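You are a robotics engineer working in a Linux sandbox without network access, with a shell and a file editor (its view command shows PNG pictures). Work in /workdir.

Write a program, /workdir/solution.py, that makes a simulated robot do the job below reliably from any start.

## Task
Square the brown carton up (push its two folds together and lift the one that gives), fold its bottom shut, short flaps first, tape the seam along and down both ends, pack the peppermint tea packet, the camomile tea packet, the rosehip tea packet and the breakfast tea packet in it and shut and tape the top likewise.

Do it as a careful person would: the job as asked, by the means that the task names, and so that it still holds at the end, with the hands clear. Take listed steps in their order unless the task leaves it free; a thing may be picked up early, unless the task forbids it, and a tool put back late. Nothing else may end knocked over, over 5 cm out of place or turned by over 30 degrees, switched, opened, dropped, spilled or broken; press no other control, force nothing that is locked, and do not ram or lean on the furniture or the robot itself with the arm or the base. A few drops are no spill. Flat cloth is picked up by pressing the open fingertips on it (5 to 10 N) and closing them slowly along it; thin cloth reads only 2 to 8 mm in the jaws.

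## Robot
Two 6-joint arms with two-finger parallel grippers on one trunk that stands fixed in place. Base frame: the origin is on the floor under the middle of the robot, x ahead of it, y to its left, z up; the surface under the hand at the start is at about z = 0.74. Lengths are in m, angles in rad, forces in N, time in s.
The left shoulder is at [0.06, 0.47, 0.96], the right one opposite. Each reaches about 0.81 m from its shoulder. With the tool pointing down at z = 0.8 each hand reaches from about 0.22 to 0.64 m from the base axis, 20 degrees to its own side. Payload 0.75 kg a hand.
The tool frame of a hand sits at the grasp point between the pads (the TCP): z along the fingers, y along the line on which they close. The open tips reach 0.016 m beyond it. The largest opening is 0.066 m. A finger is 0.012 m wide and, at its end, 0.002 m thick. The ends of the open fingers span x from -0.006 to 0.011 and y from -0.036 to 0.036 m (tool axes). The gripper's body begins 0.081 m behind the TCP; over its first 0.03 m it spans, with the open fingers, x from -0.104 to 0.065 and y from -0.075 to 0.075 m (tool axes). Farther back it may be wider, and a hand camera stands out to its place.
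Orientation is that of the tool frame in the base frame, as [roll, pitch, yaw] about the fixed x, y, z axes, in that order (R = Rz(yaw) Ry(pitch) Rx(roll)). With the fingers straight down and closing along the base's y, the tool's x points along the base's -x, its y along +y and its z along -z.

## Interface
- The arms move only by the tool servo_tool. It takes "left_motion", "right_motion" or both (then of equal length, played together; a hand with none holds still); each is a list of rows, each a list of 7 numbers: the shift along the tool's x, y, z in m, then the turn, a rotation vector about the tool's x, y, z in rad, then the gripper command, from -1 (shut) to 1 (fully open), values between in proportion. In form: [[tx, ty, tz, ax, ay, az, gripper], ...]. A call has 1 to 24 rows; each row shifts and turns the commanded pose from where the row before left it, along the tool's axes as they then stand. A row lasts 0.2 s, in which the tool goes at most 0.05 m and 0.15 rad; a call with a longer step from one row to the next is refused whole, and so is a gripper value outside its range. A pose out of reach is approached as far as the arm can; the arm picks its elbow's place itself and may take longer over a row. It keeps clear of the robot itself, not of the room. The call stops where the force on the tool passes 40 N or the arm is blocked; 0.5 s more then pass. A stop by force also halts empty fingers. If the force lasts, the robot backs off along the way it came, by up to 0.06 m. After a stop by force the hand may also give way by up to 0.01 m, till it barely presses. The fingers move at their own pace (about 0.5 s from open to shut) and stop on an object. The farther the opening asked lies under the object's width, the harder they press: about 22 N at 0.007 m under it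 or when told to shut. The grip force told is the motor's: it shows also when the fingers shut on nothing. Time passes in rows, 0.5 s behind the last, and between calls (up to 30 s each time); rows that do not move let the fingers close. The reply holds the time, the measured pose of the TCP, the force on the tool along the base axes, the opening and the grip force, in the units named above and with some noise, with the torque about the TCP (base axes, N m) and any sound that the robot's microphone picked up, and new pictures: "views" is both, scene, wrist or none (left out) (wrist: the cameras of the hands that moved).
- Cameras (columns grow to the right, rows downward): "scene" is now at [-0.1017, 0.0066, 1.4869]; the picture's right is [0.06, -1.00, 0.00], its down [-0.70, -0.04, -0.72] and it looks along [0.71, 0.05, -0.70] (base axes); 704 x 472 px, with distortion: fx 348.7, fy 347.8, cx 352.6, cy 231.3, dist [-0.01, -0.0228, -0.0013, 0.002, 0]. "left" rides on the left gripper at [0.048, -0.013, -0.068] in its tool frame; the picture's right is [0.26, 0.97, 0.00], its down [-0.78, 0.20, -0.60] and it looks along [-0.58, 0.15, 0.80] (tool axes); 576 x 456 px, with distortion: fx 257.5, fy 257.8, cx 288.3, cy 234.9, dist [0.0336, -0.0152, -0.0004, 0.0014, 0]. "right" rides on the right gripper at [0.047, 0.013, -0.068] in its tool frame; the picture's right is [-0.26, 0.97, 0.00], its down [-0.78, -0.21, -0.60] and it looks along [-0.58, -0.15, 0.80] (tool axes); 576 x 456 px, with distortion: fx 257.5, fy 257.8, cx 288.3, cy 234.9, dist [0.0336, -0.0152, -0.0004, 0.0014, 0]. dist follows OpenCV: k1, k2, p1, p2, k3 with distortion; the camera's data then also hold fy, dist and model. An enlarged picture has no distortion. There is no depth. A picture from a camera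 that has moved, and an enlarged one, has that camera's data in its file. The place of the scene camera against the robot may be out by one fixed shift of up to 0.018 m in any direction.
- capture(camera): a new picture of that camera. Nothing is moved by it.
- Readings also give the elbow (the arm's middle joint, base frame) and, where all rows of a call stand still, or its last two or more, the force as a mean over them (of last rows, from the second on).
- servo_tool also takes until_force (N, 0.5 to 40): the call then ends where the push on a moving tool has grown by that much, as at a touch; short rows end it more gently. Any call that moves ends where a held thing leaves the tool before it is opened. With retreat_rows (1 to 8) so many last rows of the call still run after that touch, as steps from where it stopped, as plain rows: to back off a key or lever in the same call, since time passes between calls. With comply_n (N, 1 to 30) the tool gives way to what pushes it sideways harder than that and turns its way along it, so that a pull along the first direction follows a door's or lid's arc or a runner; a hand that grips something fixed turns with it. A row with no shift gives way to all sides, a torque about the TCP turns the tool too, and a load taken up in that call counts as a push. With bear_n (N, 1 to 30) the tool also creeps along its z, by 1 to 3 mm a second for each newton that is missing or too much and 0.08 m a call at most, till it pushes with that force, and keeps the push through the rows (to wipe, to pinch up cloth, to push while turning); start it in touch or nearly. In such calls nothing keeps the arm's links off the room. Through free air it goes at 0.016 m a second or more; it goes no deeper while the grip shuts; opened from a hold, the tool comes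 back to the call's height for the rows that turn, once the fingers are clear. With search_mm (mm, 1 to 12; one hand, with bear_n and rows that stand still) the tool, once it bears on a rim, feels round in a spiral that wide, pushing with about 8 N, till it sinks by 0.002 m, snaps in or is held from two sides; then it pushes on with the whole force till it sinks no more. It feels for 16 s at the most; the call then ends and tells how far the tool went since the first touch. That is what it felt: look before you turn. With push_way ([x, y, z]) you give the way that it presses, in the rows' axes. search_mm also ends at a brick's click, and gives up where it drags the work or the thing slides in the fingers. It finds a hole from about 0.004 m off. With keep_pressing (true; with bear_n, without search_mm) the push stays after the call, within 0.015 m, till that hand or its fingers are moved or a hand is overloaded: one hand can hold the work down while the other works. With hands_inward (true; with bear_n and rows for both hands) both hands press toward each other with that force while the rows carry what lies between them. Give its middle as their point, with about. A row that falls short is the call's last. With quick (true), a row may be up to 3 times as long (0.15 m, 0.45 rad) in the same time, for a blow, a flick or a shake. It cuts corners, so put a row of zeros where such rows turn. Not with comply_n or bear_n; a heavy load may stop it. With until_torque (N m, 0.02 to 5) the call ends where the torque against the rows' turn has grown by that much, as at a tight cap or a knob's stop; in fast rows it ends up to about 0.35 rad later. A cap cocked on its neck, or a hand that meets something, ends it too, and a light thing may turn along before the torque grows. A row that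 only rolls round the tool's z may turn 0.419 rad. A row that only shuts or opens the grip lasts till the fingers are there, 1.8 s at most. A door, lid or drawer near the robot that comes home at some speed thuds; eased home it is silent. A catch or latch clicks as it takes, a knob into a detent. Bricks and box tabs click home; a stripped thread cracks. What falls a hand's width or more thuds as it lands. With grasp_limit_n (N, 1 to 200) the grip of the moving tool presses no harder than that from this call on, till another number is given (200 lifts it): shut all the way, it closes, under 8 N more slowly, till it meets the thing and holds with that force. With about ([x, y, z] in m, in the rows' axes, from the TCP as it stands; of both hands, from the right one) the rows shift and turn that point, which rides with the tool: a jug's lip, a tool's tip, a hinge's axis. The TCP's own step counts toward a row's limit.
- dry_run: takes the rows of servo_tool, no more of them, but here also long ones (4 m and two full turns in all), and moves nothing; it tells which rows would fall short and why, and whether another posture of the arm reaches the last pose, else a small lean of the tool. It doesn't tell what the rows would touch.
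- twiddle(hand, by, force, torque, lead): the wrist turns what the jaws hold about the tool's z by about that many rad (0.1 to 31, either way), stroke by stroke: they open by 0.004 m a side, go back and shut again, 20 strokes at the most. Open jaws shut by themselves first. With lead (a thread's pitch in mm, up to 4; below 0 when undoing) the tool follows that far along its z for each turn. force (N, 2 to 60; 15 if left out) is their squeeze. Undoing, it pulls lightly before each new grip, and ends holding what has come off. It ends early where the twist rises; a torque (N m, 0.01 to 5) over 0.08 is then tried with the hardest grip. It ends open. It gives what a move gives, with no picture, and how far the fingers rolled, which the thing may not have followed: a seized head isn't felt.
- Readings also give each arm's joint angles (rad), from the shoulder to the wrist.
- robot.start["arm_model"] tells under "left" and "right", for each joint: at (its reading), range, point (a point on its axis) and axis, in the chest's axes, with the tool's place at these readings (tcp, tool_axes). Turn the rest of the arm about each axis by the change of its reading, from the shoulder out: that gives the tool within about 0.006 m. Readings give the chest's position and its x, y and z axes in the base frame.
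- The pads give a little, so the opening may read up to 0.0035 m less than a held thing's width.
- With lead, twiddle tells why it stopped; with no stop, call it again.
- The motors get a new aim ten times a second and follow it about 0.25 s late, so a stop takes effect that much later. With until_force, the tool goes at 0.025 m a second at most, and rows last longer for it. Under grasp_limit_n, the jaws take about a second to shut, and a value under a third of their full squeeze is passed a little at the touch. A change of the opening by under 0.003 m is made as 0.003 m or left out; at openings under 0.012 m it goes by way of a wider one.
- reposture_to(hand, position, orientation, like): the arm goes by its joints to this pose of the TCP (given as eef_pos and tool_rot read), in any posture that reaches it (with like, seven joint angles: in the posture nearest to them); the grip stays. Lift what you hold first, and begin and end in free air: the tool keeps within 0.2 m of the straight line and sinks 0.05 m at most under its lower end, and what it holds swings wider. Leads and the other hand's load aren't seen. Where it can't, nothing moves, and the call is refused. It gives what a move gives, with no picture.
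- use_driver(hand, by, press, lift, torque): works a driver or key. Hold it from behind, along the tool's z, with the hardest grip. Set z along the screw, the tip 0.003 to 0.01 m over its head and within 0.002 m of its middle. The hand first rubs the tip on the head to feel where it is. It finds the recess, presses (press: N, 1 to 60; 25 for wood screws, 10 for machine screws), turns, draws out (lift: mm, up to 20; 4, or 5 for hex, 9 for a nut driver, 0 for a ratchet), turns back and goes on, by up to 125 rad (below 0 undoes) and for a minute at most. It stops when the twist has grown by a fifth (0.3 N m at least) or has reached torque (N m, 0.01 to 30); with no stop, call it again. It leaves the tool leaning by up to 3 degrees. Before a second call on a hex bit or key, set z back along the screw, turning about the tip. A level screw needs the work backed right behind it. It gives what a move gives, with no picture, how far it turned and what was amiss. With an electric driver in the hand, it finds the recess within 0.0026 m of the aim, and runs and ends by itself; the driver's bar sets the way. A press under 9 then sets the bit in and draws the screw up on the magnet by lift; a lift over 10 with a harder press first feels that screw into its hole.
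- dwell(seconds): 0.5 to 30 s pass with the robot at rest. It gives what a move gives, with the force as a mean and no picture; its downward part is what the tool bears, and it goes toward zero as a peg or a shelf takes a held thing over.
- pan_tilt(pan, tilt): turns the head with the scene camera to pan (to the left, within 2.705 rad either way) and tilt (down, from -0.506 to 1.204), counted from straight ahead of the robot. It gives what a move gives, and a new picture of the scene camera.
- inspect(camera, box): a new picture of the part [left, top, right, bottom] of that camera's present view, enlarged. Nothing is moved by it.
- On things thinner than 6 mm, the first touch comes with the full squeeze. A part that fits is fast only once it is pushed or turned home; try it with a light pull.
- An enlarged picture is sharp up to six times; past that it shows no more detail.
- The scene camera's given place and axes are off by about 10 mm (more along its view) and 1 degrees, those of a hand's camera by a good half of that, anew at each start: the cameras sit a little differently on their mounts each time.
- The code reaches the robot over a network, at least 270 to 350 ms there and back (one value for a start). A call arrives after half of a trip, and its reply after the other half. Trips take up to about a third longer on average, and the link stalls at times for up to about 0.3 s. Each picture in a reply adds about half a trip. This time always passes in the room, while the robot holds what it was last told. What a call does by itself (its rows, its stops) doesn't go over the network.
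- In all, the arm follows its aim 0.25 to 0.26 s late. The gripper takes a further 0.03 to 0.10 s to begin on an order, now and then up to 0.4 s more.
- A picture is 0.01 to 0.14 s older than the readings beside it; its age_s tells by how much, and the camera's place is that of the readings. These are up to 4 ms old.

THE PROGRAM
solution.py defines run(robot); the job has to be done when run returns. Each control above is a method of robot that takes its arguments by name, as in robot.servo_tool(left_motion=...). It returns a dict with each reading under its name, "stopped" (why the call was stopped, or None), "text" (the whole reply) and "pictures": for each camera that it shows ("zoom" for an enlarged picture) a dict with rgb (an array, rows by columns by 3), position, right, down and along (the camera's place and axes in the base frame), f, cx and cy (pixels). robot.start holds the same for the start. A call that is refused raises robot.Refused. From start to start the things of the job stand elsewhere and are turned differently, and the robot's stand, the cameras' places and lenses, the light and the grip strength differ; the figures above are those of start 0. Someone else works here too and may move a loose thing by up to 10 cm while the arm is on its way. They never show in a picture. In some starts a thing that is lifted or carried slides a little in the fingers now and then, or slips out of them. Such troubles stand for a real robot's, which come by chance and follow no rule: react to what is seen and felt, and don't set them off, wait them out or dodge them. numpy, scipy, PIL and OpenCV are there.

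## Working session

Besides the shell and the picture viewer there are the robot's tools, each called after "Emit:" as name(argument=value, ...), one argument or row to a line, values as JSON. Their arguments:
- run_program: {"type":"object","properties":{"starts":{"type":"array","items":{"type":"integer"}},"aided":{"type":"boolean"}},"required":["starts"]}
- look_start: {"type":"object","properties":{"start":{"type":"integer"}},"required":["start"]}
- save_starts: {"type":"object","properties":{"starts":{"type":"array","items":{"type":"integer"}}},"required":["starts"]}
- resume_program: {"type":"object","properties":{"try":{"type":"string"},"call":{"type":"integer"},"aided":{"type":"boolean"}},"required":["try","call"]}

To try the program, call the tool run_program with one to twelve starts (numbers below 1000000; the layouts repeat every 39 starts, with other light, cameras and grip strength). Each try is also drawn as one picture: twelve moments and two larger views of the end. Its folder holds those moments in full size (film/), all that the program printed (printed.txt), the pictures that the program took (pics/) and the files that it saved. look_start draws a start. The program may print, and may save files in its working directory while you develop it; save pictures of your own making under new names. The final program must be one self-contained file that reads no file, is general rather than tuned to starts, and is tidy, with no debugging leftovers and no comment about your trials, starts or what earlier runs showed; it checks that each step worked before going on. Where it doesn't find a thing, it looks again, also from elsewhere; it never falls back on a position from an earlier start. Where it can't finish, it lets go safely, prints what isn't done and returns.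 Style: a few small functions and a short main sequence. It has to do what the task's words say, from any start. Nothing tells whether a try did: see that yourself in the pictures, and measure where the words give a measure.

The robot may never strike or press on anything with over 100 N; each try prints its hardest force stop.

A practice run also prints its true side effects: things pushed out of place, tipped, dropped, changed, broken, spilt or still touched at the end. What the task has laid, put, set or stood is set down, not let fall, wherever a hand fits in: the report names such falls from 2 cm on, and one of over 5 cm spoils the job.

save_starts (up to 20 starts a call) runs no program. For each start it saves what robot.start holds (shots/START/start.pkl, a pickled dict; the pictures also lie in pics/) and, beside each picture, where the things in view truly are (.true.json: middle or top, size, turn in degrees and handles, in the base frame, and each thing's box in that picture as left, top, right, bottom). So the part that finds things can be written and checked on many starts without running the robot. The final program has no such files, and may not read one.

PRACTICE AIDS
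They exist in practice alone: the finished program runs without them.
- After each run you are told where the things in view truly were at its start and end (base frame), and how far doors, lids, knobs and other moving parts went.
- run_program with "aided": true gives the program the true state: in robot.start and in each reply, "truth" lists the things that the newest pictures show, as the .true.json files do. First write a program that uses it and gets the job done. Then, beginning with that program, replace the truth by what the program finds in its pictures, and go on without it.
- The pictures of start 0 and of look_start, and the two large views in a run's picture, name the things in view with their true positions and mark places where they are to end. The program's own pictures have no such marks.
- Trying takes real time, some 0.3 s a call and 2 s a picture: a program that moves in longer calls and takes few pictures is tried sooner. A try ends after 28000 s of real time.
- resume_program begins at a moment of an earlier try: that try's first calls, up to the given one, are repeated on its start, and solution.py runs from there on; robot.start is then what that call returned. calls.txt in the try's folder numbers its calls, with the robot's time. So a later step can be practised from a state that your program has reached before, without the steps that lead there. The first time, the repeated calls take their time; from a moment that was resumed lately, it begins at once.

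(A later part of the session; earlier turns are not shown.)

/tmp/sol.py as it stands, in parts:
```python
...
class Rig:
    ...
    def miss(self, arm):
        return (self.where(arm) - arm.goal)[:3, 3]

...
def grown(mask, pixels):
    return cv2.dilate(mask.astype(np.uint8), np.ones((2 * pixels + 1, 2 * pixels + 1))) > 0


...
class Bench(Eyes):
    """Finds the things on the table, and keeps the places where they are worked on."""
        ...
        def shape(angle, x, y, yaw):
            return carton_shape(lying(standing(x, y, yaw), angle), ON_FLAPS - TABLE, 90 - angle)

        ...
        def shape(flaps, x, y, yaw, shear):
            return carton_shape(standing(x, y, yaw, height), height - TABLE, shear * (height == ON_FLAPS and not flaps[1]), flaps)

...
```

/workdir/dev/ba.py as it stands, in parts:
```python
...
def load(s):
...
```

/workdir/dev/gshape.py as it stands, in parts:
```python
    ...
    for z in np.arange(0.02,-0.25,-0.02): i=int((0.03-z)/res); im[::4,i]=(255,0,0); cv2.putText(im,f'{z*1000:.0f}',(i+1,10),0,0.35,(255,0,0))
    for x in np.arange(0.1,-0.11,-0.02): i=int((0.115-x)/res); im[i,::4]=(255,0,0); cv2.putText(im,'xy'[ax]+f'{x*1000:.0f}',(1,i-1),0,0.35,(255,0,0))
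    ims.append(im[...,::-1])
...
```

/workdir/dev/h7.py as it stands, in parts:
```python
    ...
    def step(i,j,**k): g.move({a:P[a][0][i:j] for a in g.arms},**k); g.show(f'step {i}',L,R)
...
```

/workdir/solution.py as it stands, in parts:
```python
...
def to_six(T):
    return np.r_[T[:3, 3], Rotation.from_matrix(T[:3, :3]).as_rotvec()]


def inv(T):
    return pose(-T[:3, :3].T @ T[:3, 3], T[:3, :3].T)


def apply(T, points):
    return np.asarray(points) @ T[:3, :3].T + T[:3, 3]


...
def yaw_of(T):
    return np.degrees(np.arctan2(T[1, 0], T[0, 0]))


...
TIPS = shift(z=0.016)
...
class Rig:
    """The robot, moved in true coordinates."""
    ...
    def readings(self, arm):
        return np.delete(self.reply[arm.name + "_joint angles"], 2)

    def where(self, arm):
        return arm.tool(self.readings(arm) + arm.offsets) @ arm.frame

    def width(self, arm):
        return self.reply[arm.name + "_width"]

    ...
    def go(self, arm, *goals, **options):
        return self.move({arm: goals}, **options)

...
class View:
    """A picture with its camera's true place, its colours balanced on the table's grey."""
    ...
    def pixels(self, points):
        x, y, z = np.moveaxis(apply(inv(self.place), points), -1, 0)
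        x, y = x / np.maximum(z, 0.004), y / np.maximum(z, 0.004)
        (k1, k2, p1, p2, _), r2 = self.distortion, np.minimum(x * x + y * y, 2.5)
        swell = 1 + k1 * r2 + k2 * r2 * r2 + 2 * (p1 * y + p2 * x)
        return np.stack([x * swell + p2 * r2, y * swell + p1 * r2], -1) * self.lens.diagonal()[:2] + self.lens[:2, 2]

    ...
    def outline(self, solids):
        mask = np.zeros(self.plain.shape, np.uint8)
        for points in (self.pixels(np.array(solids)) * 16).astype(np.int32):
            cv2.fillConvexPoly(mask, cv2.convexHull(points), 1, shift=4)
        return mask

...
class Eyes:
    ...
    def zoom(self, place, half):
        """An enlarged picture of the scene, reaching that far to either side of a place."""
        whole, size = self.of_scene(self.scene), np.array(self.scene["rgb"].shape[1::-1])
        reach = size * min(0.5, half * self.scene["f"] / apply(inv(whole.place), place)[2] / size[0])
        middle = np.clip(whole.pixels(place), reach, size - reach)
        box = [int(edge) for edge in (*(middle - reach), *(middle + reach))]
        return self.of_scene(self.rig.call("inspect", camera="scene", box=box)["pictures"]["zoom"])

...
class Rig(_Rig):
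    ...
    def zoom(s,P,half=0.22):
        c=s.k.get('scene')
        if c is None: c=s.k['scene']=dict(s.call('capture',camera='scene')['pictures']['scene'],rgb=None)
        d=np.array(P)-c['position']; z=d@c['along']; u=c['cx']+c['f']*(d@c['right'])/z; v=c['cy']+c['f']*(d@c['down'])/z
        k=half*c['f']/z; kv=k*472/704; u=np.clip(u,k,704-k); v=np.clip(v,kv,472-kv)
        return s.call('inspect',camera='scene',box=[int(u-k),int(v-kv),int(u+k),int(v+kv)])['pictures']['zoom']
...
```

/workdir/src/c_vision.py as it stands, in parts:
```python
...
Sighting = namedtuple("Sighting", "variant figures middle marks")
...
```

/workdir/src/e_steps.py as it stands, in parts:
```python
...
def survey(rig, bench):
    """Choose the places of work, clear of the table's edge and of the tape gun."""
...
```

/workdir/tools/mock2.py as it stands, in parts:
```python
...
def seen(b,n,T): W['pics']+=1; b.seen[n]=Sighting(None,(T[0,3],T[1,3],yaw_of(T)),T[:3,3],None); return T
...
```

```bash
cd /workdir && cat tools/mock2.py dev/shapes.py dev/layouts.py dev/dbg.py tools/l.sh tools/last.sh tools/mk.sh dev/vt.py
```

```text
import os,sys,builtins,traceback,pickle,time,glob
os.environ['OMP_NUM_THREADS']=os.environ['OPENBLAS_NUM_THREADS']='1'
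os.chdir('/workdir'); SRC=''.join(open(f).read() for f in sorted(glob.glob('src/*.py'))); open('/tmp/sol.py','w').write(SRC)
exec(compile(SRC,'/tmp/sol.py','exec')); SH=dict(globals()); exec(open('dev/shapes.py').read().replace('d=0.008','d=0.014'),SH)
LAY=pickle.load(open('dev/layouts.pkl','rb')); GUNS={11:(.43,-.42,0),24:(.47,-.55,5),31:(.5,-.45,0)}
CHECK=os.environ.get('CHECK','1')=='1'; UPTO=os.environ.get('UPTO'); W={}
class Fake:
    class Refused(Exception): pass
    def __init__(s,n): s.t=0; s.start=pickle.load(open(f'shots/{n}/start.pkl','rb'))
    def __getattr__(s,n):
        def f(**k): s.t+=0.9+0.2*len(k.get('left_motion',k.get('right_motion',[]))); return dict(s.start,text='rip',stopped=None)
        return f
_rd=Rig.readings; Rig.readings=lambda s,a:(_rd(s,a) if a.joints is None else a.joints-a.offsets)
Rig.width=lambda s,a: 0.046 if a.grip==JAWS_HOLD else (0.022 if W['step'] in('seal','take_gun') else 0.002) if a.grip==SHUT else (a.grip+1)*.033
def note(k,v,lim):
    if v<lim: ln=[f.lineno for f in traceback.extract_stack() if f.filename=='/tmp/sol.py' and f.name not in('go','move','settle','drive','sweep','approach','rest','reset','pick_packet')][-1]; key=(W['step'],k); W['bad'][key]=min(W['bad'].get(key,(9e9,0)),(round(v*1000),ln))
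_dr=Rig.drive
def drive(s,states,views='none'):
    sweep=sys._getframe(1).f_code.co_name=='sweep'; n=len(next(iter(states.values()))); ap,bg=SH['arm_pts'],SH['boxgap']
    L=s.left
    if L.grip==JAWS_HOLD and not W['held']:
        k=min(W['P'],key=lambda k:np.linalg.norm((W['P'][k]-L.goal)[:3,3])); W['held']=(k,inv(L.goal)@W['P'].pop(k))
    elif L.grip!=JAWS_HOLD and W['held']:
        k,T=W['held']; W['held']=None
        if W['step']!='pack': W['P'][k]=L.goal@T; W['log'].append(f"{k[:3]}>({W['P'][k][0,3]:.2f},{W['P'][k][1,3]:.2f})t{np.degrees(np.arccos(min(1,-L.goal[2,2]))):.0f}")
    if W['step']=='lay_ready' and s.right in states:
        on=[s.right.tool(q) for q,p in states[s.right] if p[2]<-5.9]
        if on: W['flat']=on[-1]@inv(on[0])@W['flat']; W['log'].append('drag%d'%len(states))
    for k in range(0,n,2) if CHECK else ():
        P={a:ap(a,states[a][k][0] if a in states else a.joints,a.grip) for a in s.arms}
        if not any(np.allclose(a.joints,REST) and a not in states for a in s.arms): note('arms',SH['gap'](*P.values()),.025)
        if W['step']=='stand_up' and s.right.load[0] and s.right.grip==SHUT:
            W.setdefault('inh',inv(s.right.tool(s.right.joints))@lying(W['flat'],83)); Q=apply(s.right.tool(states[s.right][k][0])@W['inh'],SH['boxpts']((-.113,-.078,-.16),(.113,.078,.08))); P[s.right]=np.vstack([P[s.right][0],Q]),np.r_[P[s.right][1],np.zeros(len(Q))]
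        for a in states:
            h=a.name[0]+'_'; A=P[a]; note(h+'table',(A[0][:,2]-A[1])[16:].min()-TABLE,.001); note(h+'board',bg(A,np.eye(4),(-1,-1,0),(.19,1,.833)),.01)
            if W['leaf'] is not None: note(h+'leaf',bg(A,W['leaf'],(0,-.21,0),(.01,.21,.303)),.015)
            if a.load[0]<1.5 and (sweep or W['step'] not in('seal','take_gun')): note(h+'gun',min(bg(A,W['G'],(-.015,-.045,-.03),(.09,.06,.03)),bg(A,W['G'],(-.155,-.03,-.03),(0,0,.02)),bg(A,W['G'],(0,-.063,-.03),(.154,0,.03))),.01)
            if W['P']: note(h+'packet',min(bg((A[0][80*(not sweep):],A[1][80*(not sweep):]),p,-PACKET,PACKET) for p in W['P'].values()),.003)
            if sweep and W['box'] is not None and W['step']!='stand_up': note(h+'box',bg(A,W['box'],(-.113,-.078,-.1),(.113,.078,.006 if W['shut'] else .08)),.01)
            if W['step']=='pack': note('tube',min(bg(A,*b) for b in SH['panels'](W['box'],(0,)*4).values()),.003)
    for a in states:
        Q=np.array([a.joints]+[q for q,_ in states[a]])
        if not sweep: note(a.name[0]+'_j5',np.abs(Q[:,4]).min(),.15)
        elif Q[0,4]*Q[-1,4]<0: W['cross']+=1
    return _dr(s,states,views)
Rig.drive=drive
def calibrate(rig,b): rig.reset(*rig.arms); b.table=W['table']
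def seen(b,n,T): W['pics']+=1; b.seen[n]=Sighting(None,(T[0,3],T[1,3],yaw_of(T)),T[:3,3],None); return T
Bench.gun=lambda b:seen(b,'tape gun',W['G']); Bench.packet=lambda b,n:seen(b,n,W['P'][n]); Bench.held_gun=lambda b,a,e:e
def pic(*a,**k): W['pics']+=1; return True
Bench.confirm=Bench.hand=Bench.taped=Bench.in_carton=pic
def lc(b):
    seen(b,'carton',W['flat']); W['nl']=W.get('nl',0)+(W['step']=='square_up'); return W['flat'],83 if W['nl']>1 else 2
Bench.lying_carton=lc
_ex=Bench.expect
def ex(b,n,T):
    if n=='carton': W['at']=T; W['shut']=False
Bench.expect=ex
def ca(b,h):
    W['box']=seen(b,'carton',pose((*W['at'][:2,3],h),W['at'][:3,:3])); W['shut']=sys._getframe(1).f_code.co_name in('tape','turn_over'); return W['box'],(90,)*4 if W['shut'] else (0,)*4
Bench.carton=ca
_ap=Rig.approach
def approach(s,plans):
    plans={a:list(c) for a,c in plans.items()}
    for a,cs in plans.items():
        if os.environ.get('WHY') and (not a.choose(cs) or os.environ['WHY']==W['step']):
            for c in cs[:4]: builtins.print(W['step'],a.name,' | '.join(','.join(f'{v:.1f}' for v in q[0][[0,3,4,5]]) if (q:=a.postures(getattr(g,'pose',g))) else 'X' for g in c))
    return _ap(s,plans)
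Rig.approach=approach
class Done(Exception): pass
def persist(rig,arms,step,*a):
    if step.__name__==UPTO: raise Done
    old=W['step']; W['step']=step.__name__
    try: return (calibrate if step.__name__=='calibrate' else step)(*a)
    except Trouble as e:
        W['log'].append(f"\n   FAIL {step.__name__} {a[2:]} {e} {[f.lineno for f in traceback.extract_tb(e.__traceback__)][1:]}")
        for x in rig.arms: x.joints=REST.copy(); x.aim=x.nominal(REST); x.frame=TIPS; x.load=EMPTY; x.push=np.zeros(3); x.grip=OPEN
        if step.__name__ in('stand_up','turn_over'): W['at']=a[1].station if step.__name__=='stand_up' else a[1].packing_place
        W['nl']=2*(step.__name__!='lay_ready')
    finally: W['step']=old
print=lambda *a:None
def one(n):
    L=LAY[n]; T=L['T']; tp=lambda k,z:standing(*T[k]['centre'][:2],T[k]['yaw'],z); t0=time.time()
    W.clear(); W.update(bad={},log=[],held=None,box=None,shut=False,pics=0,cross=0,step='',table=L['table'],P={k:tp(k+' packet',.759) for k in PACKETS},
      flat=tp('brown carton',TABLE) if 'brown carton' in T else L['carton'],G=tp('red tape gun',GUN_LEVEL) if 'red tape gun' in T else L.get('gun',standing(*GUNS.get(n,(0,0,0)),GUN_LEVEL)),
      leaf=tp('leaflet',TABLE)@turn(Z,90)@shift(-.0965)@turn(Y,29) if 'leaflet' in T else None)
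    f=Fake(n)
    try: run(f)
    except Done: pass
    except Exception: W['log'].append(''.join(l for l in traceback.format_exc().splitlines(True) if '^^' not in l)[-700:])
    return f"{n} t={f.t:.0f} pics={W['pics']} x={W['cross']} cpu={time.time()-t0:.0f} "+' '.join(W['log'])+'\n   '*bool(W['bad'])+' '.join(f'{s[:7]}:{k}={v}@{l}' for (s,k),(v,l) in W['bad'].items())
if __name__=='__main__':
    from multiprocessing import Pool
    with Pool(2) as p:
        for r in p.imap(one,list(map(int,sys.argv[1:])) or range(39)): builtins.print(r,flush=True)
from scipy.spatial import cKDTree
def boxpts(lo,hi,d=0.008):
    ax=[np.linspace(a,b,max(2,int(np.ceil((b-a)/d))+1)) for a,b in zip(lo,hi)]
    P=np.stack(np.meshgrid(*ax,indexing='ij'),-1).reshape(-1,3)
    return P[(np.isclose(P,lo)|np.isclose(P,hi)).any(1)]
def cyl(c,r,z0,z1):
    a=np.linspace(0,6.283,max(8,int(r*700)),endpoint=False); return np.array([[c[0]+k*r*np.cos(t),c[1]+k*r*np.sin(t),z] for t in a for z,k in [(z,1) for z in np.linspace(z0,z1,6)]+[(z0,.6),(z1,.6),(z0,.2),(z1,.2)]])
BODY=np.vstack([boxpts((-.02,-.075,-.097),(.02,.075,-.072)),boxpts((-.038,-.025,-.135),(.03,.025,-.09)),boxpts((-.025,-.025,-.2),(.03,.03,-.135)),
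  apply(shift(.053,0,-.08)@turn(Y,45),boxpts((-.008,-.024,-.008),(.008,.024,.008))),apply(shift(-.088,0,-.115)@turn(Y,25),boxpts((-.021,-.024,-.014),(.021,.024,.014))),boxpts((-.07,-.015,-.13),(-.038,.015,-.113))])
def hand_pts(grip):
    w=(grip+1)*0.0165; F=[]
    for z in np.linspace(0.016,-0.072,13):
        d=0.016-z; hx=np.interp(d,[0,.05,.064,.072,.088],[.006,.019,.027,.02,.02]); yo=np.interp(d,[0,.045,.06],[.002,.023,.026])
        F+=[[x,s*(w+y),z] for x in np.linspace(-hx,hx,4) for y in (min(d*.1,.007),yo) for s in (1,-1)]
    return np.vstack([F,BODY])
GUNPTS=np.vstack([cyl((.0375,.0075),.055,-.026,.026),cyl((.1415,-.0505),.012,-.027,.027),boxpts((-.1535,-.0275,-.017),(-.0235,-.0055,.017)),boxpts((.125,-.035,-.027),(.131,-.026,.027)),boxpts((-.03,-.04,-.029),(.1,.02,-.027))])
def arm_pts(a,q,grip):
    T,P,H=a.links(q); pts=[apply(T,hand_pts(grip))]; rad=[np.zeros(len(pts[0]))]
    if a.load[0]>3: pts.append(apply(T@a.frame@shift(-0.1415,0.0505),GUNPTS)); rad.append(np.zeros(len(GUNPTS)))
    for i,j,r in ((1,2,.035),(2,3,.03),(3,4,.04)):
        pts.append(np.linspace(P[i],P[j],12)); rad.append(np.full(12,r))
    return np.vstack(pts),np.concatenate(rad)
def gap(A,B):
    (P,r),(Q,s)=A,B; best=9
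    for rr in np.unique(s):
        d,_=cKDTree(Q[s==rr]).query(P); best=min(best,(d-r-rr).min())
    return best
def boxgap(A,T,lo,hi):
    P=apply(inv(T),A[0]); d=np.maximum(np.array(lo)-P,P-np.array(hi)); return (np.linalg.norm(np.maximum(d,0),axis=1)+np.minimum(d.max(1),0)-A[1]).min()
def room(A): return dict(table=(A[0][:,2]-A[1]).min()-TABLE,board=boxgap(A,np.eye(4),(-1,-1,0),(.185,1,.833)),leaflet=boxgap(A,np.eye(4),(.62,-.5,0),(1,.2,1.01)),mast=boxgap(A,np.eye(4),(-.3,-.05,0),(-.1,.05,1.55)))
def panels(B,ang):
    """B at short hinge level; ang = (+x,-x,+y,-y) flap angles"""
    out={}
    for n,yaw,dist,half,z,t in (('+x',0,.1115,.071,0,ang[0]),('-x',180,.1115,.071,0,ang[1]),('+y',90,.076,.11,.004,ang[2]),('-y',270,.076,.11,.004,ang[3])):
        H=B@turn(Z,yaw)@shift(dist,0,z); out['wall'+n]=(H,(-.002,-half,-.09),(.002,half,0)); out['flap'+n]=(H@turn(Y,-t),(-.002,-half,0),(.002,half,.076))
    return out
def expect(g,B,ang,tag=''):
    bad={}
    for a in g.arms:
        P,r=arm_pts(a,a.joints,a.grip); nf=len(hand_pts(0))-len(BODY)
        for n,b in panels(B,ang).items():
            d=boxgap((P[nf:],r[nf:]),*b); f=boxgap((P[80:nf],r[80:nf]),*b)
            if d<0.008: bad[a.name[0]+' body '+n]=round(d*1000)
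            if f<0.003: bad[a.name[0]+' finger '+n]=round(f*1000)
    if bad: builtins.print('expect',tag,ang,bad)
# run the finders on the start pictures (camera corrected from the truth) and keep the layouts for the mock
exec(open('dev/vt.py').read())
class R0(Rig):
    def call(s,c,**k): return dict(pictures=dict(scene=s.reply['pictures']['scene']))
class B0(Bench):
    def find_table(self):
        view = self.turn_head()
        grey = view.from_above(view.plain & (np.abs(np.log(view.value + 0.01)) < 0.3)) * (GRID[..., 0] < 0.6)
        grey = cv2.erode((grey > 0.5).astype(np.uint8), np.ones((41, 41)))
        o, _ = cv2.findContours(grey, cv2.RETR_EXTERNAL, cv2.CHAIN_APPROX_SIMPLE)
        P=np.vstack([c for c in o if cv2.contourArea(c)>1500]); P=np.vstack([P,P[P[:,0,0]>330]+[100,0]]).astype(np.int32)
        self.table = (cv2.convexHull(P) * CELL + GRID[0, 0, :2]).astype(np.float32)
    def zoom(s,p,h): return s.turn_head()
    def wide_views(s): yield s.turn_head()
LAY={}
for n in (map(int,sys.argv[1:]) if sys.argv[1:] else range(39)):
    class Rb: start=pickle.load(open(f'shots/{n}/start.pkl','rb'))
    g=R0(Rb); b=B0(g); T={t['name']:t for t in json.load(open(f'shots/{n}/pics/000_scene.true.json'))['things']}
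    th=[t for k,t in T.items() if 'packet' in k and 'box' in t]; v=b.turn_head(); P0=v.place
    def res(e):
        v.place=P0@from_six(e); r=[]
        for t in th: p=v.pixels(block(standing(*t['centre'][:2],t['yaw'],t['centre'][2]),np.array(t['size'])/2)); r+=[*((p.min(0)+p.max(0))/2-(np.array(t['box'][:2])+t['box'][2:])/2)]
        return np.r_[r,e/np.repeat([.012,.02],3)*.4]
    b.correction=from_six(least_squares(res,np.zeros(6)).x); v=b.turn_head()
    c=np.mean([t['centre'] for t in th],0); k=np.linalg.norm(GRID[...,:2]-c[:2]+[0,.1],axis=2)<.2; px=v.from_above(v.rgb)[k]; px=px[(px.min(1)>.7*px.max(1))&(px.mean(1)>.55)]; b.greys['scene']=128*np.median(px,0)
    b.find_table(); out=[n]; L=dict(table=b.table,T=T); S=[np.c_[b.table[:,0],np.full(len(b.table),TABLE)]]
    def cmp(name,P,mod):
        t=T.get(name); return f"{name[:3]}:"+(f"{(P[0,3]-t['centre'][0])*1000:.0f},{(P[1,3]-t['centre'][1])*1000:.0f},{(yaw_of(P)-t['yaw']+mod/2)%mod-mod/2:.0f}" if t else f"[{P[0,3]:.2f},{P[1,3]:.2f},{yaw_of(P):.0f}]")
    try: F,a=b.lying_carton(); L['carton']=F; out+=[cmp('brown carton',F,360),a]; S+=carton_shape(lying(F,a),.168,90-a)
    except Trouble as e: out+=['CARTON?']
    try: G=b.gun(); L['gun']=G; out+=[cmp('red tape gun',G,360)]; S+=gun_shape(G)
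    except Trouble as e: out+=['GUN?']
    for k in PACKETS:
        try: P,h=b.packet(k),PACKET; out+=[cmp(k+' packet',P,180)+('' if h[2]<.02 else ' SIDE')]; S+=[block(P,h)]
        except Trouble as e: out+=[k+'?']
    lf=T.get('leaflet'); out+=['edge',round(next((x for x in np.arange(.15,.6,.005) if b.on_table((x,-.1))>0),0),3),'left',round(next((y for y in np.arange(.7,0,-.005) if b.on_table((.4,y))>0),0),3),lf and (lf['centre'][:2],lf['yaw'])]
    print(*out,flush=True); LAY[n]=L; draw(b.turn_head(),S)
if not sys.argv[1:]: pickle.dump(LAY,open('dev/layouts.pkl','wb'))
else: mont(3,.7)
# ---- development only
import pickle, os, time, builtins
_LOG=open('log.txt','a')
def print(*a):
    _LOG.write(' '.join(map(str,a))+'\n'); _LOG.flush()
np.set_printoptions(precision=3,suppress=True,linewidth=200)
A=lambda *a: np.array(a,float)
OFFS={28:([.05,.06,.13,-4.02,.9,.84],[2.14,.31,-.07,-3.04,-4.89,2.1])}
_Rig=Rig
class Rig(_Rig):
    def __init__(s,robot,resume=None):
        s.n=0; s.T={}; s.new={}; s.k={}; s.rec=[]
        _Rig.__init__(s,robot); s.note(robot.start)
        if resume:
            st=pickle.load(open(f'/workdir/runs/{resume[0]}/st{resume[1]}.pkl','rb')); s.n=resume[1]
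            for arm,d in zip(s.arms,st['arms']): arm.__dict__.update(d)
            s.T={**st['T'],**s.T}
            for k,v in st['rig'].items(): setattr(s,k,v)
    def note(s,r):
        if r.get('truth'): s.new={t['name']:t for t in r['truth']}; s.T.update(s.new)
    def mark(s,tag=''):
        skip=('robot','reply','left','right','arms','n','T','new','rec')
        pickle.dump(dict(arms=[a.__dict__ for a in s.arms],T=s.T,rig={k:v for k,v in s.__dict__.items() if k not in skip}),open(f'st{s.n}.pkl','wb'))
        pickle.dump(s.rec,open('rec.pkl','wb'))
        print(f'=== MARK {s.n} t={s.reply["t"]}',tag)
    def call(s,control,**k):
        r=_Rig.call(s,control,**k); s.n+=1; s.note(r)
        extra=[l for l in r['text'].split('\n') if l and not l.startswith(('t:','left_','right_','chest','head','left joints','right joints'))]
        if extra and control in('servo_tool','reposture_to'): print(f'   [{s.n}] >>',[e[:260] for e in extra])
        return r
    def move(s,paths,**k):
        r=_Rig.move(s,paths,**k)
        for a in paths: s.rec.append(dict(h=a.name,n=s.n,qc=a.command(a.joints,a.push,a.drift),q=s.readings(a),off=a.offsets,drift=a.drift,push=a.push,load=a.load,frame=a.frame,F=r[a.name+'_contact_force'],M=r[a.name+'_moment']))
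        return r
    def show(s,tag,*arms):
        c=s.new.get('brown carton',{})
        out=[f'[{s.n}] {tag} box',c.get('centre'),c.get('yaw'),c.get('tilt'),' '.join(''.join(w[0] for w in n.split()[2:4])+f":{t['now']:.0f}" for n,t in sorted(s.new.items()) if 'now' in t)]
        for a in arms:
            W=s.where(a); G=a.goal
            out+=[f"| {a.name[0]} {(W[:3,3]*1000).round(0)} e={((W-G)[:3,3]*1000).round(1)} r={np.degrees(to_six(W@inv(G))[3:]).round(1)} F={s.reply[a.name+'_contact_force']} w={s.width(a)*1000:.1f}"]
        print(*out)
    def zoom(s,P,half=0.22):
        c=s.k.get('scene')
        if c is None: c=s.k['scene']=dict(s.call('capture',camera='scene')['pictures']['scene'],rgb=None)
        d=np.array(P)-c['position']; z=d@c['along']; u=c['cx']+c['f']*(d@c['right'])/z; v=c['cy']+c['f']*(d@c['down'])/z
        k=half*c['f']/z; kv=k*472/704; u=np.clip(u,k,704-k); v=np.clip(v,kv,472-kv)
        return s.call('inspect',camera='scene',box=[int(u-k),int(v-kv),int(u+k),int(v+kv)])['pictures']['zoom']
def gun_true(g):
    t=g.T['red tape gun']; return pose(t['centre'])@turn(Z,t['yaw'])
ROLLER=shift(0.1415,-0.0505)
def gunpose(P,travel,tilt):
    d=heading(travel); return pose(P,np.c_[-Z,-d,np.cross(Z,d)])@turn(Z,tilt)
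def gun_show(g,tag):
    t=g.new.get('red tape gun',{}); W=g.where(g.right)@inv(ROLLER)
    if t: print('   gun: centre in model frame',(apply(inv(W),t['centre'])*1000).round(1),'handle',(apply(inv(W),t['handles'][0])*1000-A(-93.5,-16.5,0)).round(1) if 'handles' in t else '',t['size'],{k:v for k,v in t.items() if k not in('name','centre','size','yaw','tilt','foot_top_z','handles')},[n for n in g.new if not n.startswith('brown') and 'packet' not in n])
    g.show(tag,g.right)
TF=shift(.08,.2)@turn(Z,1.15)@shift(-.08,-.2)
def gun_true(g):
    t=g.T['red tape gun']; return TF@pose(t['centre'])@turn(Z,t['yaw'])
def part(g,n): return apply(TF,g.T[('brown carton '+n).strip()]['centre'])
def parts(g): print('   ',{n[13:]:(apply(TF,t['centre'])*1000).round().astype(int).tolist() for n,t in g.new.items() if n.startswith('brown') and 'centre' in t})
def gun_show(g,tag):
    t=g.new.get('red tape gun',{}); W=inv(TF)@g.where(g.right)@inv(ROLLER)
    if t: print('   gun: c',(apply(inv(W),t['centre'])*1000).round(1),'h',(apply(inv(W),t['handles'][0])*1000-A(-93.5,-16.5,0)).round(1) if 'handles' in t else '',t['size'],{k:v for k,v in t.items() if k not in('name','centre','size','yaw','tilt','foot_top_z','handles')},[n for n in g.new if not n.startswith('brown') and 'packet' not in n and n!='red tape gun'])
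    g.show(tag,g.right)
def box_true(g,rim,guess):
    if MOCK: return shift(*guess[:2],rim)@turn(Z,guess[2])
    l,r=part(g,'left wall'),part(g,'right wall'); d=(l-r)*np.sign((l-r)@heading(guess[2]))
    return pose([*((l+r)/2)[:2],rim])@turn(Z,np.degrees(np.arctan2(d[1],d[0])))
def arc(Hg,d,a,r): return Hg+r*(Z*np.cos(np.radians(a))+d*np.sin(np.radians(a)))
MOCK=False
def force(g,a):
    q=g.readings(a); qc=a.command(a.joints,a.push,a.drift); q0=a.command(q+a.offsets,np.zeros(3),a.drift)
    T,P,H=a.chain(q+a.offsets); J=np.cross(H,(T@a.frame)[:3,3]-P); w=1/(STIFFNESS*FRICTION)
    return np.linalg.lstsq(J*w[:,None],STIFFNESS*(qc-q0)*w,rcond=None)[0]
def fresh(robot):
    g=Rig(robot)
    for a,o in zip(g.arms,OFFS[28]): a.offsets=np.radians(o); g.adopt(a)
    g.k['scene']=dict(g.call('pan_tilt',pan=-0.12,tilt=0.85)['pictures']['scene'],rgb=None)
    return g
def expect(*a): pass
def choose(a,choices):
    ps=[[x.pose if isinstance(x,Goal) else x for x in c] for c in choices]; p,q=best_path(a,ps)
    i=[k for k,x in enumerate(ps) if x is p][0]; print('   choice',a.name,i,q); return choices[i],q
#!/bin/bash
W=${W:-420} N=${N:-80} /workdir/tools/last.sh ${1:-3} ${2:-0.7} $3 | sed 's/ r=\[[^]]*\]//g; s/ .t:-\?[01] / /g; s/ .t:-\?[01] / /g; s/ w=0.0//g; s/ [br]w:[0-9]*//g; s/  */ /g; s/\. / /g; s/\[ /[/g'
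#!/bin/bash
# last.sh [cols] [scale] [glob]
cd /workdir; date +%T; d=$(ls -d runs/* | sort -t/ -k2 -n | tail -1); cut -c1-${W:-190} $d/log.txt | tail -${N:-70}; ls $d/pics/*_${3:-zoom}.png >/dev/null 2>&1 && python3 tools/mont.py ${1:-2} ${2:-1} $d/pics/*_${3:-zoom}.png
#!/bin/bash
cd /workdir; cat "$@" > solution.py; python3 -m py_compile solution.py && echo built
import sys,glob,time,pickle,json; sys.path.insert(0,'tools')
from cam import load
for f in ('a_base','b_rig','c_vision','d_things'): exec(open(f'src/{f}.py').read())
np.set_printoptions(precision=3,suppress=True,linewidth=220)
CAL={s:pickle.load(open(f'dev/cal{s}.pkl','rb')) for s in (28,12)}
def view(f,s=28):
    c=CAL[s]; e,g=(c['e'],c['greys']) if isinstance(c,dict) else c; p=load(f); return View(p,given_place(p)@from_six(e[:6]),g['scene'])
OUT=[]
def draw(v,solids,mask=None):
    im=np.clip(v.rgb*128,0,255).astype(np.uint8).copy()
    if mask is not None: im[~mask&~v.plain]//=2; im[mask,0]=np.minimum(255,im[mask,0].astype(int)+50)
    for P in solids: cv2.polylines(im,[cv2.convexHull((v.pixels(P)*16).astype(np.int32))],True,(0,255,255),1,cv2.LINE_AA,4)
    f=f'/tmp/v{len(OUT)}.png'; cv2.imwrite(f,im[...,::-1]); OUT.append(f)
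def mont(c,s):
    import os; os.system(f'python3 tools/mont.py {c} {s} '+' '.join(OUT))
```

```bash
cd /workdir && cat > dev/over.py <<'EOF'


# ---- development only
import pickle, os, sys, time, builtins, traceback
_LOG=open('log.txt','a'); D=dict(n=0,T={},new={},step='',k=0)
def log(*a): _LOG.write(' '.join(map(str,a))+'\n'); _LOG.flush()
def print(*a): log('PRINT',*a); builtins.print(*a)
np.set_printoptions(precision=3,suppress=True,linewidth=200)
def mm(v): return ','.join(f'{x*1000:.0f}' for x in v)
def pz(T): return f'{mm(T[:2,3])},{yaw_of(T):.0f}'
def line():
    return '/'.join(f'{f.lineno}' for f in traceback.extract_stack() if f.filename==Rig.go.__code__.co_filename and survey.__code__.co_firstlineno<f.lineno<log.__code__.co_firstlineno and f.name not in('persist','run','seal'))
_call=Rig.call
def call(s,control,**k):
    D['n']+=1; real=s.robot
    class Spy:
        Refused=real.Refused
        def __getattr__(_,c):
            def f(**k):
                r=getattr(real,c)(**k)
                if r.get('truth'): D['new']={t['name']:t for t in r['truth']}; D['T'].update(D['new'])
                extra=[l for l in r['text'].split('\n') if l and not l.startswith(('t:','left_','right_','chest','head','left joints','right joints'))]
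                if extra and c in('servo_tool','reposture_to') and k.get('views','none')=='none': log(f"   [{D['n']}] >>",[e[:200] for e in extra])
                return r
            return f
    s.robot=Spy()
    try: return _call(s,control,**k)
    finally: s.robot=real
Rig.call=call
def boxtruth():
    c=D['new'].get('brown carton')
    return (f"box {mm(c['centre'])},{c.get('yaw')},t{c.get('tilt')} " if c else '')+' '.join(''.join(w[0] for w in n.split()[2:4])+f"{t['now']:.0f}" for n,t in sorted(D['new'].items()) if 'now' in t and abs(t['now'])>1.5)
_move=Rig.move
def move(s,paths,*a,**k):
    try: return _move(s,paths,*a,**k)
    finally:
        b=boxtruth(); log(f"[{D['n']}] L{line()}",*[f"{x.name[0]}:{mm(s.where(x)[:3,3])} e={mm(s.miss(x))} w={s.width(x)*1000:.0f}" for x in paths],'' if b==D.get('b') else '| '+b); D['b']=b
Rig.move=move
_sweep=Rig.sweep
def sweep(s,post,*a,**k):
    cross=[x.name for x,q in post.items() if q[4]*x.joints[4]<0]
    try: return _sweep(s,post,*a,**k)
    finally:
        for x,q in post.items():
            d=s.readings(x)+x.offsets-q
            if np.abs(d).max()>.06 or x.name in cross: log(f"[{D['n']}] L{line()} SWEEP {x.name} cross={x.name in cross} dq={d} to {q}")
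Rig.sweep=sweep
def spy(name,true):
    old=getattr(Bench,name)
    def f(s,*a):
        r=old(s,*a); T=r[0] if isinstance(r,tuple) else r; t=D['new'].get(true(*a)) if true else None
        log(f"[{D['n']}] see {name} {a if name=='packet' else ''} {pz(T)} {r[1] if isinstance(r,tuple) else ''}",f"true {mm(t['centre'][:2])},{t.get('yaw')}" if t else '',boxtruth() if 'carton' in name else '')
        return r
    setattr(Bench,name,f)
spy('lying_carton',None); spy('carton',None); spy('packet',lambda n:n+' packet'); spy('gun',lambda:'red tape gun')
_hg=Bench.held_gun
def hg(s,arm,e):
    r=_hg(s,arm,e); v=to_six(inv(e)@r); t=D['new'].get('red tape gun'); W=s.rig.where(arm)@inv(arm.frame)@TIPS@r
    log(f"[{D['n']}] held gun",mm(v[:3]),np.degrees(v[3:]).round(1),t and ('true c',mm(apply(inv(W),t['centre'])),'h',mm(apply(inv(W),t['handles'][0])-(-.0935,-.0165,0)))); return r
Bench.held_gun=hg
_seek=Bench.seek
_sight=View.sight
def sight(s,mask,shape,*search):
    fit=s.fit(mask,shape,*search); s.fit=lambda *a:fit; ok='bad'
    try: r=_sight(s,mask,shape,*search); ok='ok'; return r
    finally:
        del s.fit; im=np.clip(s.rgb*128,0,255).astype(np.uint8).copy(); solids=shape(fit[0],*fit[1]); ins=s.outline(solids)>0; m=mask>0
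        for P in solids: cv2.polylines(im,[cv2.convexHull((s.pixels(P)*16).astype(np.int32))],True,(0,255,255),1,cv2.LINE_AA,4)
        cv2.imwrite(f"fit{D['n']:03d}_{ok}.jpg",im[...,::-1])
        if ok=='bad' and ins.any(): log(f"[{D['n']}] BAD sight {fit} in={m[ins].mean():.2f} plain={(s.plain&~m)[ins].mean():.2f} ring={m[grown(ins,8)&~grown(ins,3)].mean():.2f} edge={ins.sum()-ins[1:-1,1:-1].sum()}")
View.sight=sight
_share=View.share
def share(s,mask,points):
    r=_share(s,mask,points)
    if sys._getframe(1).f_code.co_name=='confirm' and r>.01: log(f"[{D['n']}] confirm {r:.3f}")
    return r
View.share=share
_persist=persist
class Done(BaseException): pass
def persist(rig,arms,step,*a):
    if sys._getframe(1).f_code.co_name!='run': return _persist(rig,arms,step,*a)
    bench=a[1]; D['k']+=1
    if RESUME:
        st=pickle.load(open(f'/workdir/runs/{RESUME[0]}/st{RESUME[1]}.pkl','rb'))
        if D['k']<st['k']: return
        if D['k']==st['k']:
            D['n']=RESUME[1]; bench.__dict__.update(st['bench']); bench.seen={k:Sighting(*v) for k,v in bench.seen.items()}
            for arm,d in zip(rig.arms,st['arms']): arm.__dict__.update(d)
    pickle.dump(dict(k=D['k'],arms=[x.__dict__ for x in rig.arms],bench={**{k:v for k,v in bench.__dict__.items() if k!='rig'},'seen':{k:tuple(v) for k,v in bench.seen.items()}}),open(f"st{D['n']}.pkl",'wb'))
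    log(f"=== {D['k']} {step.__name__} {a[2:]} call {D['n']} t={rig.reply['t']}")
    if D['k']==UPTO: raise Done
    def once(*a):
        try: return step(*a)
        except Trouble:
            log('TROUBLE at',[f.lineno for f in traceback.extract_tb(sys.exc_info()[2])]); D['bad']=D.get('bad',0)+1
            if D['bad']>MAXBAD: bench.zoom(np.array([.4,-.1,.8]),.45); log(repr(sys.exc_info()[1])); raise Done
            raise
    once.__name__=step.__name__
    return _persist(rig,arms,once,*a)
_run=run
def run(robot):
    try: _run(robot)
    except Done: pass
    except Exception: log(traceback.format_exc()); raise
    log('END',D['n'])
EOF
cat > tools/dev.sh <<'EOF'
#!/bin/bash
# dev.sh [UPTO] [MAXBAD] [try call]
cd /workdir; cat src/*.py dev/over.py $X > solution.py
r=None; [ -n "$3" ] && r="('$3',$4)"
echo "UPTO,MAXBAD,RESUME=${1:-0},${2:-0},$r" >> solution.py; python3 -m py_compile solution.py && echo built
EOF
chmod +x tools/dev.sh; tools/dev.sh 0 0; grep -n "^def run" solution.py
```

```text
built
1244:def run(robot):
1355:def run(robot):
```

Emit:
run_program(
  starts=[0,6,7],
  aided=true,
)

```text
start 0: the program ran to its end; ended at 211 s after 85 calls; force stops 0; side effects: tea carton is still touched; picture: runs/049_start0/film.png
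truly, at the start (base frame, m): brown carton middle [0.467, -0.092, 0.742], turned -96.0 degrees; peppermint tea packet middle [0.298, 0.058, 0.759], turned 175.0 degrees; brown carton inside top [0.425, -0.088, 0.818], turned -96.0 degrees; camomile tea packet middle [0.345, 0.256, 0.759], turned -179.0 degrees; rosehip tea packet middle [0.473, 0.135, 0.759], turned 41.0 degrees; breakfast tea packet middle [0.472, 0.24, 0.759], turned -158.0 degrees; brown carton left bottom flap middle [0.388, -0.049, 0.748], turned to 0.0 degrees (shut 90.0, open 0.0); brown carton front bottom flap middle [0.381, -0.083, 0.742], turned to 0.0 degrees (shut 90.0, open 0.0); brown carton left wall middle [0.47, -0.057, 0.748], turned to 2.0 degrees (shut 90.0, open 0.0); brown carton back bottom flap middle [0.365, -0.232, 0.751], turned to 0.0 degrees (shut 90.0, open 0.0); brown carton left top flap middle [0.552, -0.066, 0.748], turned to 0.0 degrees (shut 90.0, open 0.0); brown carton back wall middle [0.451, -0.241, 0.751], turned to 178.0 degrees (shut 90.0, open 0.0); brown carton front top flap middle [0.552, -0.101, 0.742], turned to 0.0 degrees (shut 90.0, open 0.0)
truly, at the end (base frame, m): brown carton middle [0.395, -0.054, 0.742], turned -90.0 degrees; peppermint tea packet middle [0.363, 0.358, 0.759], turned -135.0 degrees; brown carton inside top [0.353, -0.054, 0.818], turned -90.0 degrees; camomile tea packet middle [0.345, 0.256, 0.759], turned -179.0 degrees; rosehip tea packet middle [0.453, 0.326, 0.759], turned 45.0 degrees; breakfast tea packet middle [0.488, 0.255, 0.759], turned -135.0 degrees; brown carton right wall middle [0.394, -0.24, 0.744], turned to 2.0 degrees (shut 90.0, open 0.0); brown carton left wall middle [0.395, -0.019, 0.748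], turned to 2.0 degrees (shut 90.0, open 0.0); brown carton back wall middle [0.394, -0.204, 0.751], turned to 178.0 degrees (shut 90.0, open 0.0); brown carton right bottom flap middle [0.311, -0.239, 0.744], turned to -0.1 degrees (shut 90.0, open 0.0); brown carton left bottom flap middle [0.313, -0.019, 0.748], turned to 0.0 degrees (shut 90.0, open 0.0); brown carton left top flap middle [0.478, -0.02, 0.748], turned to 0.0 degrees (shut 90.0, open 0.0); brown carton back bottom flap middle [0.308, -0.204, 0.751], turned to 0.1 degrees (shut 90.0, open 0.0); brown carton back top flap middle [0.48, -0.205, 0.751], turned to 0.1 degrees (shut 90.0, open 0.0); brown carton front bottom flap middle [0.309, -0.054, 0.742], turned to 0.0 degrees (shut 90.0, open 0.0); brown carton front top flap middle [0.482, -0.055, 0.742], turned to 0.0 degrees (shut 90.0, open 0.0)
truly, parts that move: brown carton left bottom flap turns from 90 (shut) to 0 (open) degrees: 0 at the start, 0 to 0 on the way, 0 at the end; brown carton front bottom flap turns from 90 (shut) to 0 (open) degrees: 0 at the start, 0 to 0.1 on the way, 0 at the end; brown carton left wall turns from 90 (shut) to 0 (open) degrees: 2 at the start, 2 to 2 on the way, 2 at the end; brown carton back bottom flap turns from 90 (shut) to 0 (open) degrees: 0 at the start, 0 to 0.1 on the way, 0.1 at the end; brown carton left top flap turns from 90 (shut) to 0 (open) degrees: 0 at the start, 0 to 0 on the way, 0 at the end; brown carton back wall turns from 90 (shut) to 0 (open) degrees: 178 at the start, 178 to 178 on the way, 178 at the end; brown carton front top flap turns from 90 (shut) to 0 (open) degrees: 0 at the start, 0 to 0 on the way, 0 at the end; brown carton right bottom flap turns from 90 (shut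) to 0 (open) degrees: -0 at the start, -0.1 to -0 on the way, -0.1 at the end

start 6: the program ran to its end; ended at 173 s after 73 calls; force stops 0; side effects: tea carton is still touched; picture: runs/049_start6/film.png
truly, at the start (base frame, m): brown carton middle [0.451, -0.03, 0.742], turned -117.0 degrees; peppermint tea packet middle [0.397, 0.256, 0.759], turned 53.0 degrees; brown carton inside top [0.414, -0.011, 0.818], turned -117.0 degrees; camomile tea packet middle [0.283, 0.264, 0.759], turned -81.0 degrees; rosehip tea packet middle [0.525, 0.163, 0.759], turned -175.0 degrees; breakfast tea packet middle [0.581, 0.259, 0.759], turned -42.0 degrees; brown carton front bottom flap middle [0.375, 0.009, 0.742], turned to 0.0 degrees (shut 90.0, open 0.0); brown carton back bottom flap middle [0.306, -0.124, 0.751], turned to 0.0 degrees (shut 90.0, open 0.0); brown carton left bottom flap middle [0.394, 0.039, 0.748], turned to 0.0 degrees (shut 90.0, open 0.0); brown carton back wall middle [0.383, -0.164, 0.751], turned to 178.0 degrees (shut 90.0, open 0.0); brown carton left wall middle [0.468, 0.001, 0.748], turned to 2.0 degrees (shut 90.0, open 0.0); brown carton front top flap middle [0.528, -0.07, 0.742], turned to 0.0 degrees (shut 90.0, open 0.0); brown carton back top flap middle [0.46, -0.203, 0.751], turned to 0.0 degrees (shut 90.0, open 0.0); brown carton left top flap middle [0.541, -0.037, 0.748], turned to 0.0 degrees (shut 90.0, open 0.0)
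truly, at the end (base frame, m): brown carton middle [0.394, 0.021, 0.742], turned -89.0 degrees; peppermint tea packet middle [0.395, 0.374, 0.759], turned 45.0 degrees; brown carton inside top [0.352, 0.02, 0.818], turned -89.0 degrees; camomile tea packet middle [0.283, 0.264, 0.759], turned -81.0 degrees; rosehip tea packet middle [0.49, 0.327, 0.759], turned 180.0 degrees; breakfast tea packet middle [0.581, 0.259, 0.759], turned -42.0 degrees; brown carton right wall middle [0.399, -0.164, 0.744], turned to 2.0 degrees (shut 90.0, open 0.0); brown carton left wall middle [0.394, 0.056, 0.748], turned to 2.0 degrees (shut 90.0, open 0.0); brown carton back wall middle [0.398, -0.128, 0.751], turned to 178.0 degrees (shut 90.0, open 0.0); brown carton right bottom flap middle [0.317, -0.166, 0.744], turned to -0.0 degrees (shut 90.0, open 0.0); brown carton left bottom flap middle [0.311, 0.054, 0.748], turned to 0.0 degrees (shut 90.0, open 0.0); brown carton left top flap middle [0.476, 0.059, 0.748], turned to 0.0 degrees (shut 90.0, open 0.0); brown carton back bottom flap middle [0.312, -0.131, 0.751], turned to 0.0 degrees (shut 90.0, open 0.0); brown carton back top flap middle [0.484, -0.126, 0.751], turned to 0.0 degrees (shut 90.0, open 0.0); brown carton front bottom flap middle [0.308, 0.019, 0.742], turned to 0.1 degrees (shut 90.0, open 0.0); brown carton front top flap middle [0.481, 0.023, 0.742], turned to 0.1 degrees (shut 90.0, open 0.0)
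truly, parts that move: brown carton front bottom flap turns from 90 (shut) to 0 (open) degrees: 0 at the start, 0 to 0.1 on the way, 0.1 at the end; brown carton back bottom flap turns from 90 (shut) to 0 (open) degrees: 0 at the start, 0 to 0 on the way, 0 at the end; brown carton left bottom flap turns from 90 (shut) to 0 (open) degrees: 0 at the start, 0 to 0 on the way, 0 at the end; brown carton back wall turns from 90 (shut) to 0 (open) degrees: 178 at the start, 178 to 178 on the way, 178 at the end; brown carton left wall turns from 90 (shut) to 0 (open) degrees: 2 at the start, 2 to 2 on the way, 2 at the end; brown carton front top flap turns from 90 (shut) to 0 (open) degrees: 0 at the start, 0 to 0.1 on the way, 0.1 at the end; brown carton back top flap turns from 90 (shut) to 0 (open) degrees: 0 at the start, 0 to 0 on the way, 0 at the end; brown carton left top flap turns from 90 (shut) to 0 (open) degrees: 0 at the start, 0 to 0 on the way, 0 at the end

start 7: the program ran to its end; ended at 225 s after 100 calls; force stops 0; side effects: none; picture: runs/049_start7/film.png
truly, at the start (base frame, m): brown carton middle [0.359, -0.07, 0.742], turned -90.0 degrees; peppermint tea packet middle [0.277, 0.155, 0.759], turned -97.0 degrees; brown carton inside top [0.317, -0.07, 0.818], turned -90.0 degrees; camomile tea packet middle [0.379, 0.192, 0.759], turned -53.0 degrees; rosehip tea packet middle [0.535, 0.066, 0.759], turned 137.0 degrees; breakfast tea packet middle [0.509, 0.224, 0.759], turned 157.0 degrees; brown carton left bottom flap middle [0.277, -0.034, 0.748], turned to 0.0 degrees (shut 90.0, open 0.0); brown carton front bottom flap middle [0.273, -0.069, 0.742], turned to 0.0 degrees (shut 90.0, open 0.0); brown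 carton left wall middle [0.359, -0.035, 0.748], turned to 2.0 degrees (shut 90.0, open 0.0); brown carton back bottom flap middle [0.272, -0.219, 0.751], turned to 0.0 degrees (shut 90.0, open 0.0); brown carton back wall middle [0.358, -0.22, 0.751], turned to 178.0 degrees (shut 90.0, open 0.0); brown carton left top flap middle [0.442, -0.035, 0.748], turned to 0.0 degrees (shut 90.0, open 0.0); brown carton front top flap middle [0.446, -0.071, 0.742], turned to 0.0 degrees (shut 90.0, open 0.0); brown carton back top flap middle [0.445, -0.22, 0.751], turned to 0.0 degrees (shut 90.0, open 0.0)
truly, at the end (base frame, m): brown carton middle [0.404, 0.044, 0.761], turned -93.0 degrees; peppermint tea packet middle [0.275, 0.191, 0.759], turned -89.0 degrees; brown carton inside top [0.361, 0.033, 0.836], turned -93.0 degrees; camomile tea packet middle [0.382, 0.276, 0.759], turned -45.0 degrees; rosehip tea packet middle [0.486, 0.338, 0.759], turned 135.0 degrees; breakfast tea packet middle [0.509, 0.224, 0.759], turned 157.0 degrees; red tape gun middle [0.454, -0.523, 0.769], turned -2.0 degrees
truly, parts that move: brown carton left bottom flap turns from 90 (shut) to 0 (open) degrees: 0 at the start, -0.2 to 0 on the way, -0.2 at the end; brown carton front bottom flap turns from 90 (shut) to 0 (open) degrees: 0 at the start, 0 to 1.3 on the way, 1.3 at the end; brown carton left wall turns from 90 (shut) to 0 (open) degrees: 2 at the start, 2 to 73.3 on the way, 18 at the end; brown carton back bottom flap turns from 90 (shut) to 0 (open) degrees: 0 at the start, 0 to 0.1 on the way, 0.1 at the end; brown carton back wall turns from 90 (shut) to 0 (open) degrees: 178 at the start, 106.7 to 178 on the way, 162 at the end; brown carton left top flap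 turns from 90 (shut) to 0 (open) degrees: 0 at the start, 0 to 0 on the way, -0 at the end; brown carton front top flap turns from 90 (shut) to 0 (open) degrees: 0 at the start, 0 to 0.6 on the way, 0.6 at the end; brown carton back top flap turns from 90 (shut) to 0 (open) degrees: 0 at the start, 0 to 0 on the way, -0 at the end
```

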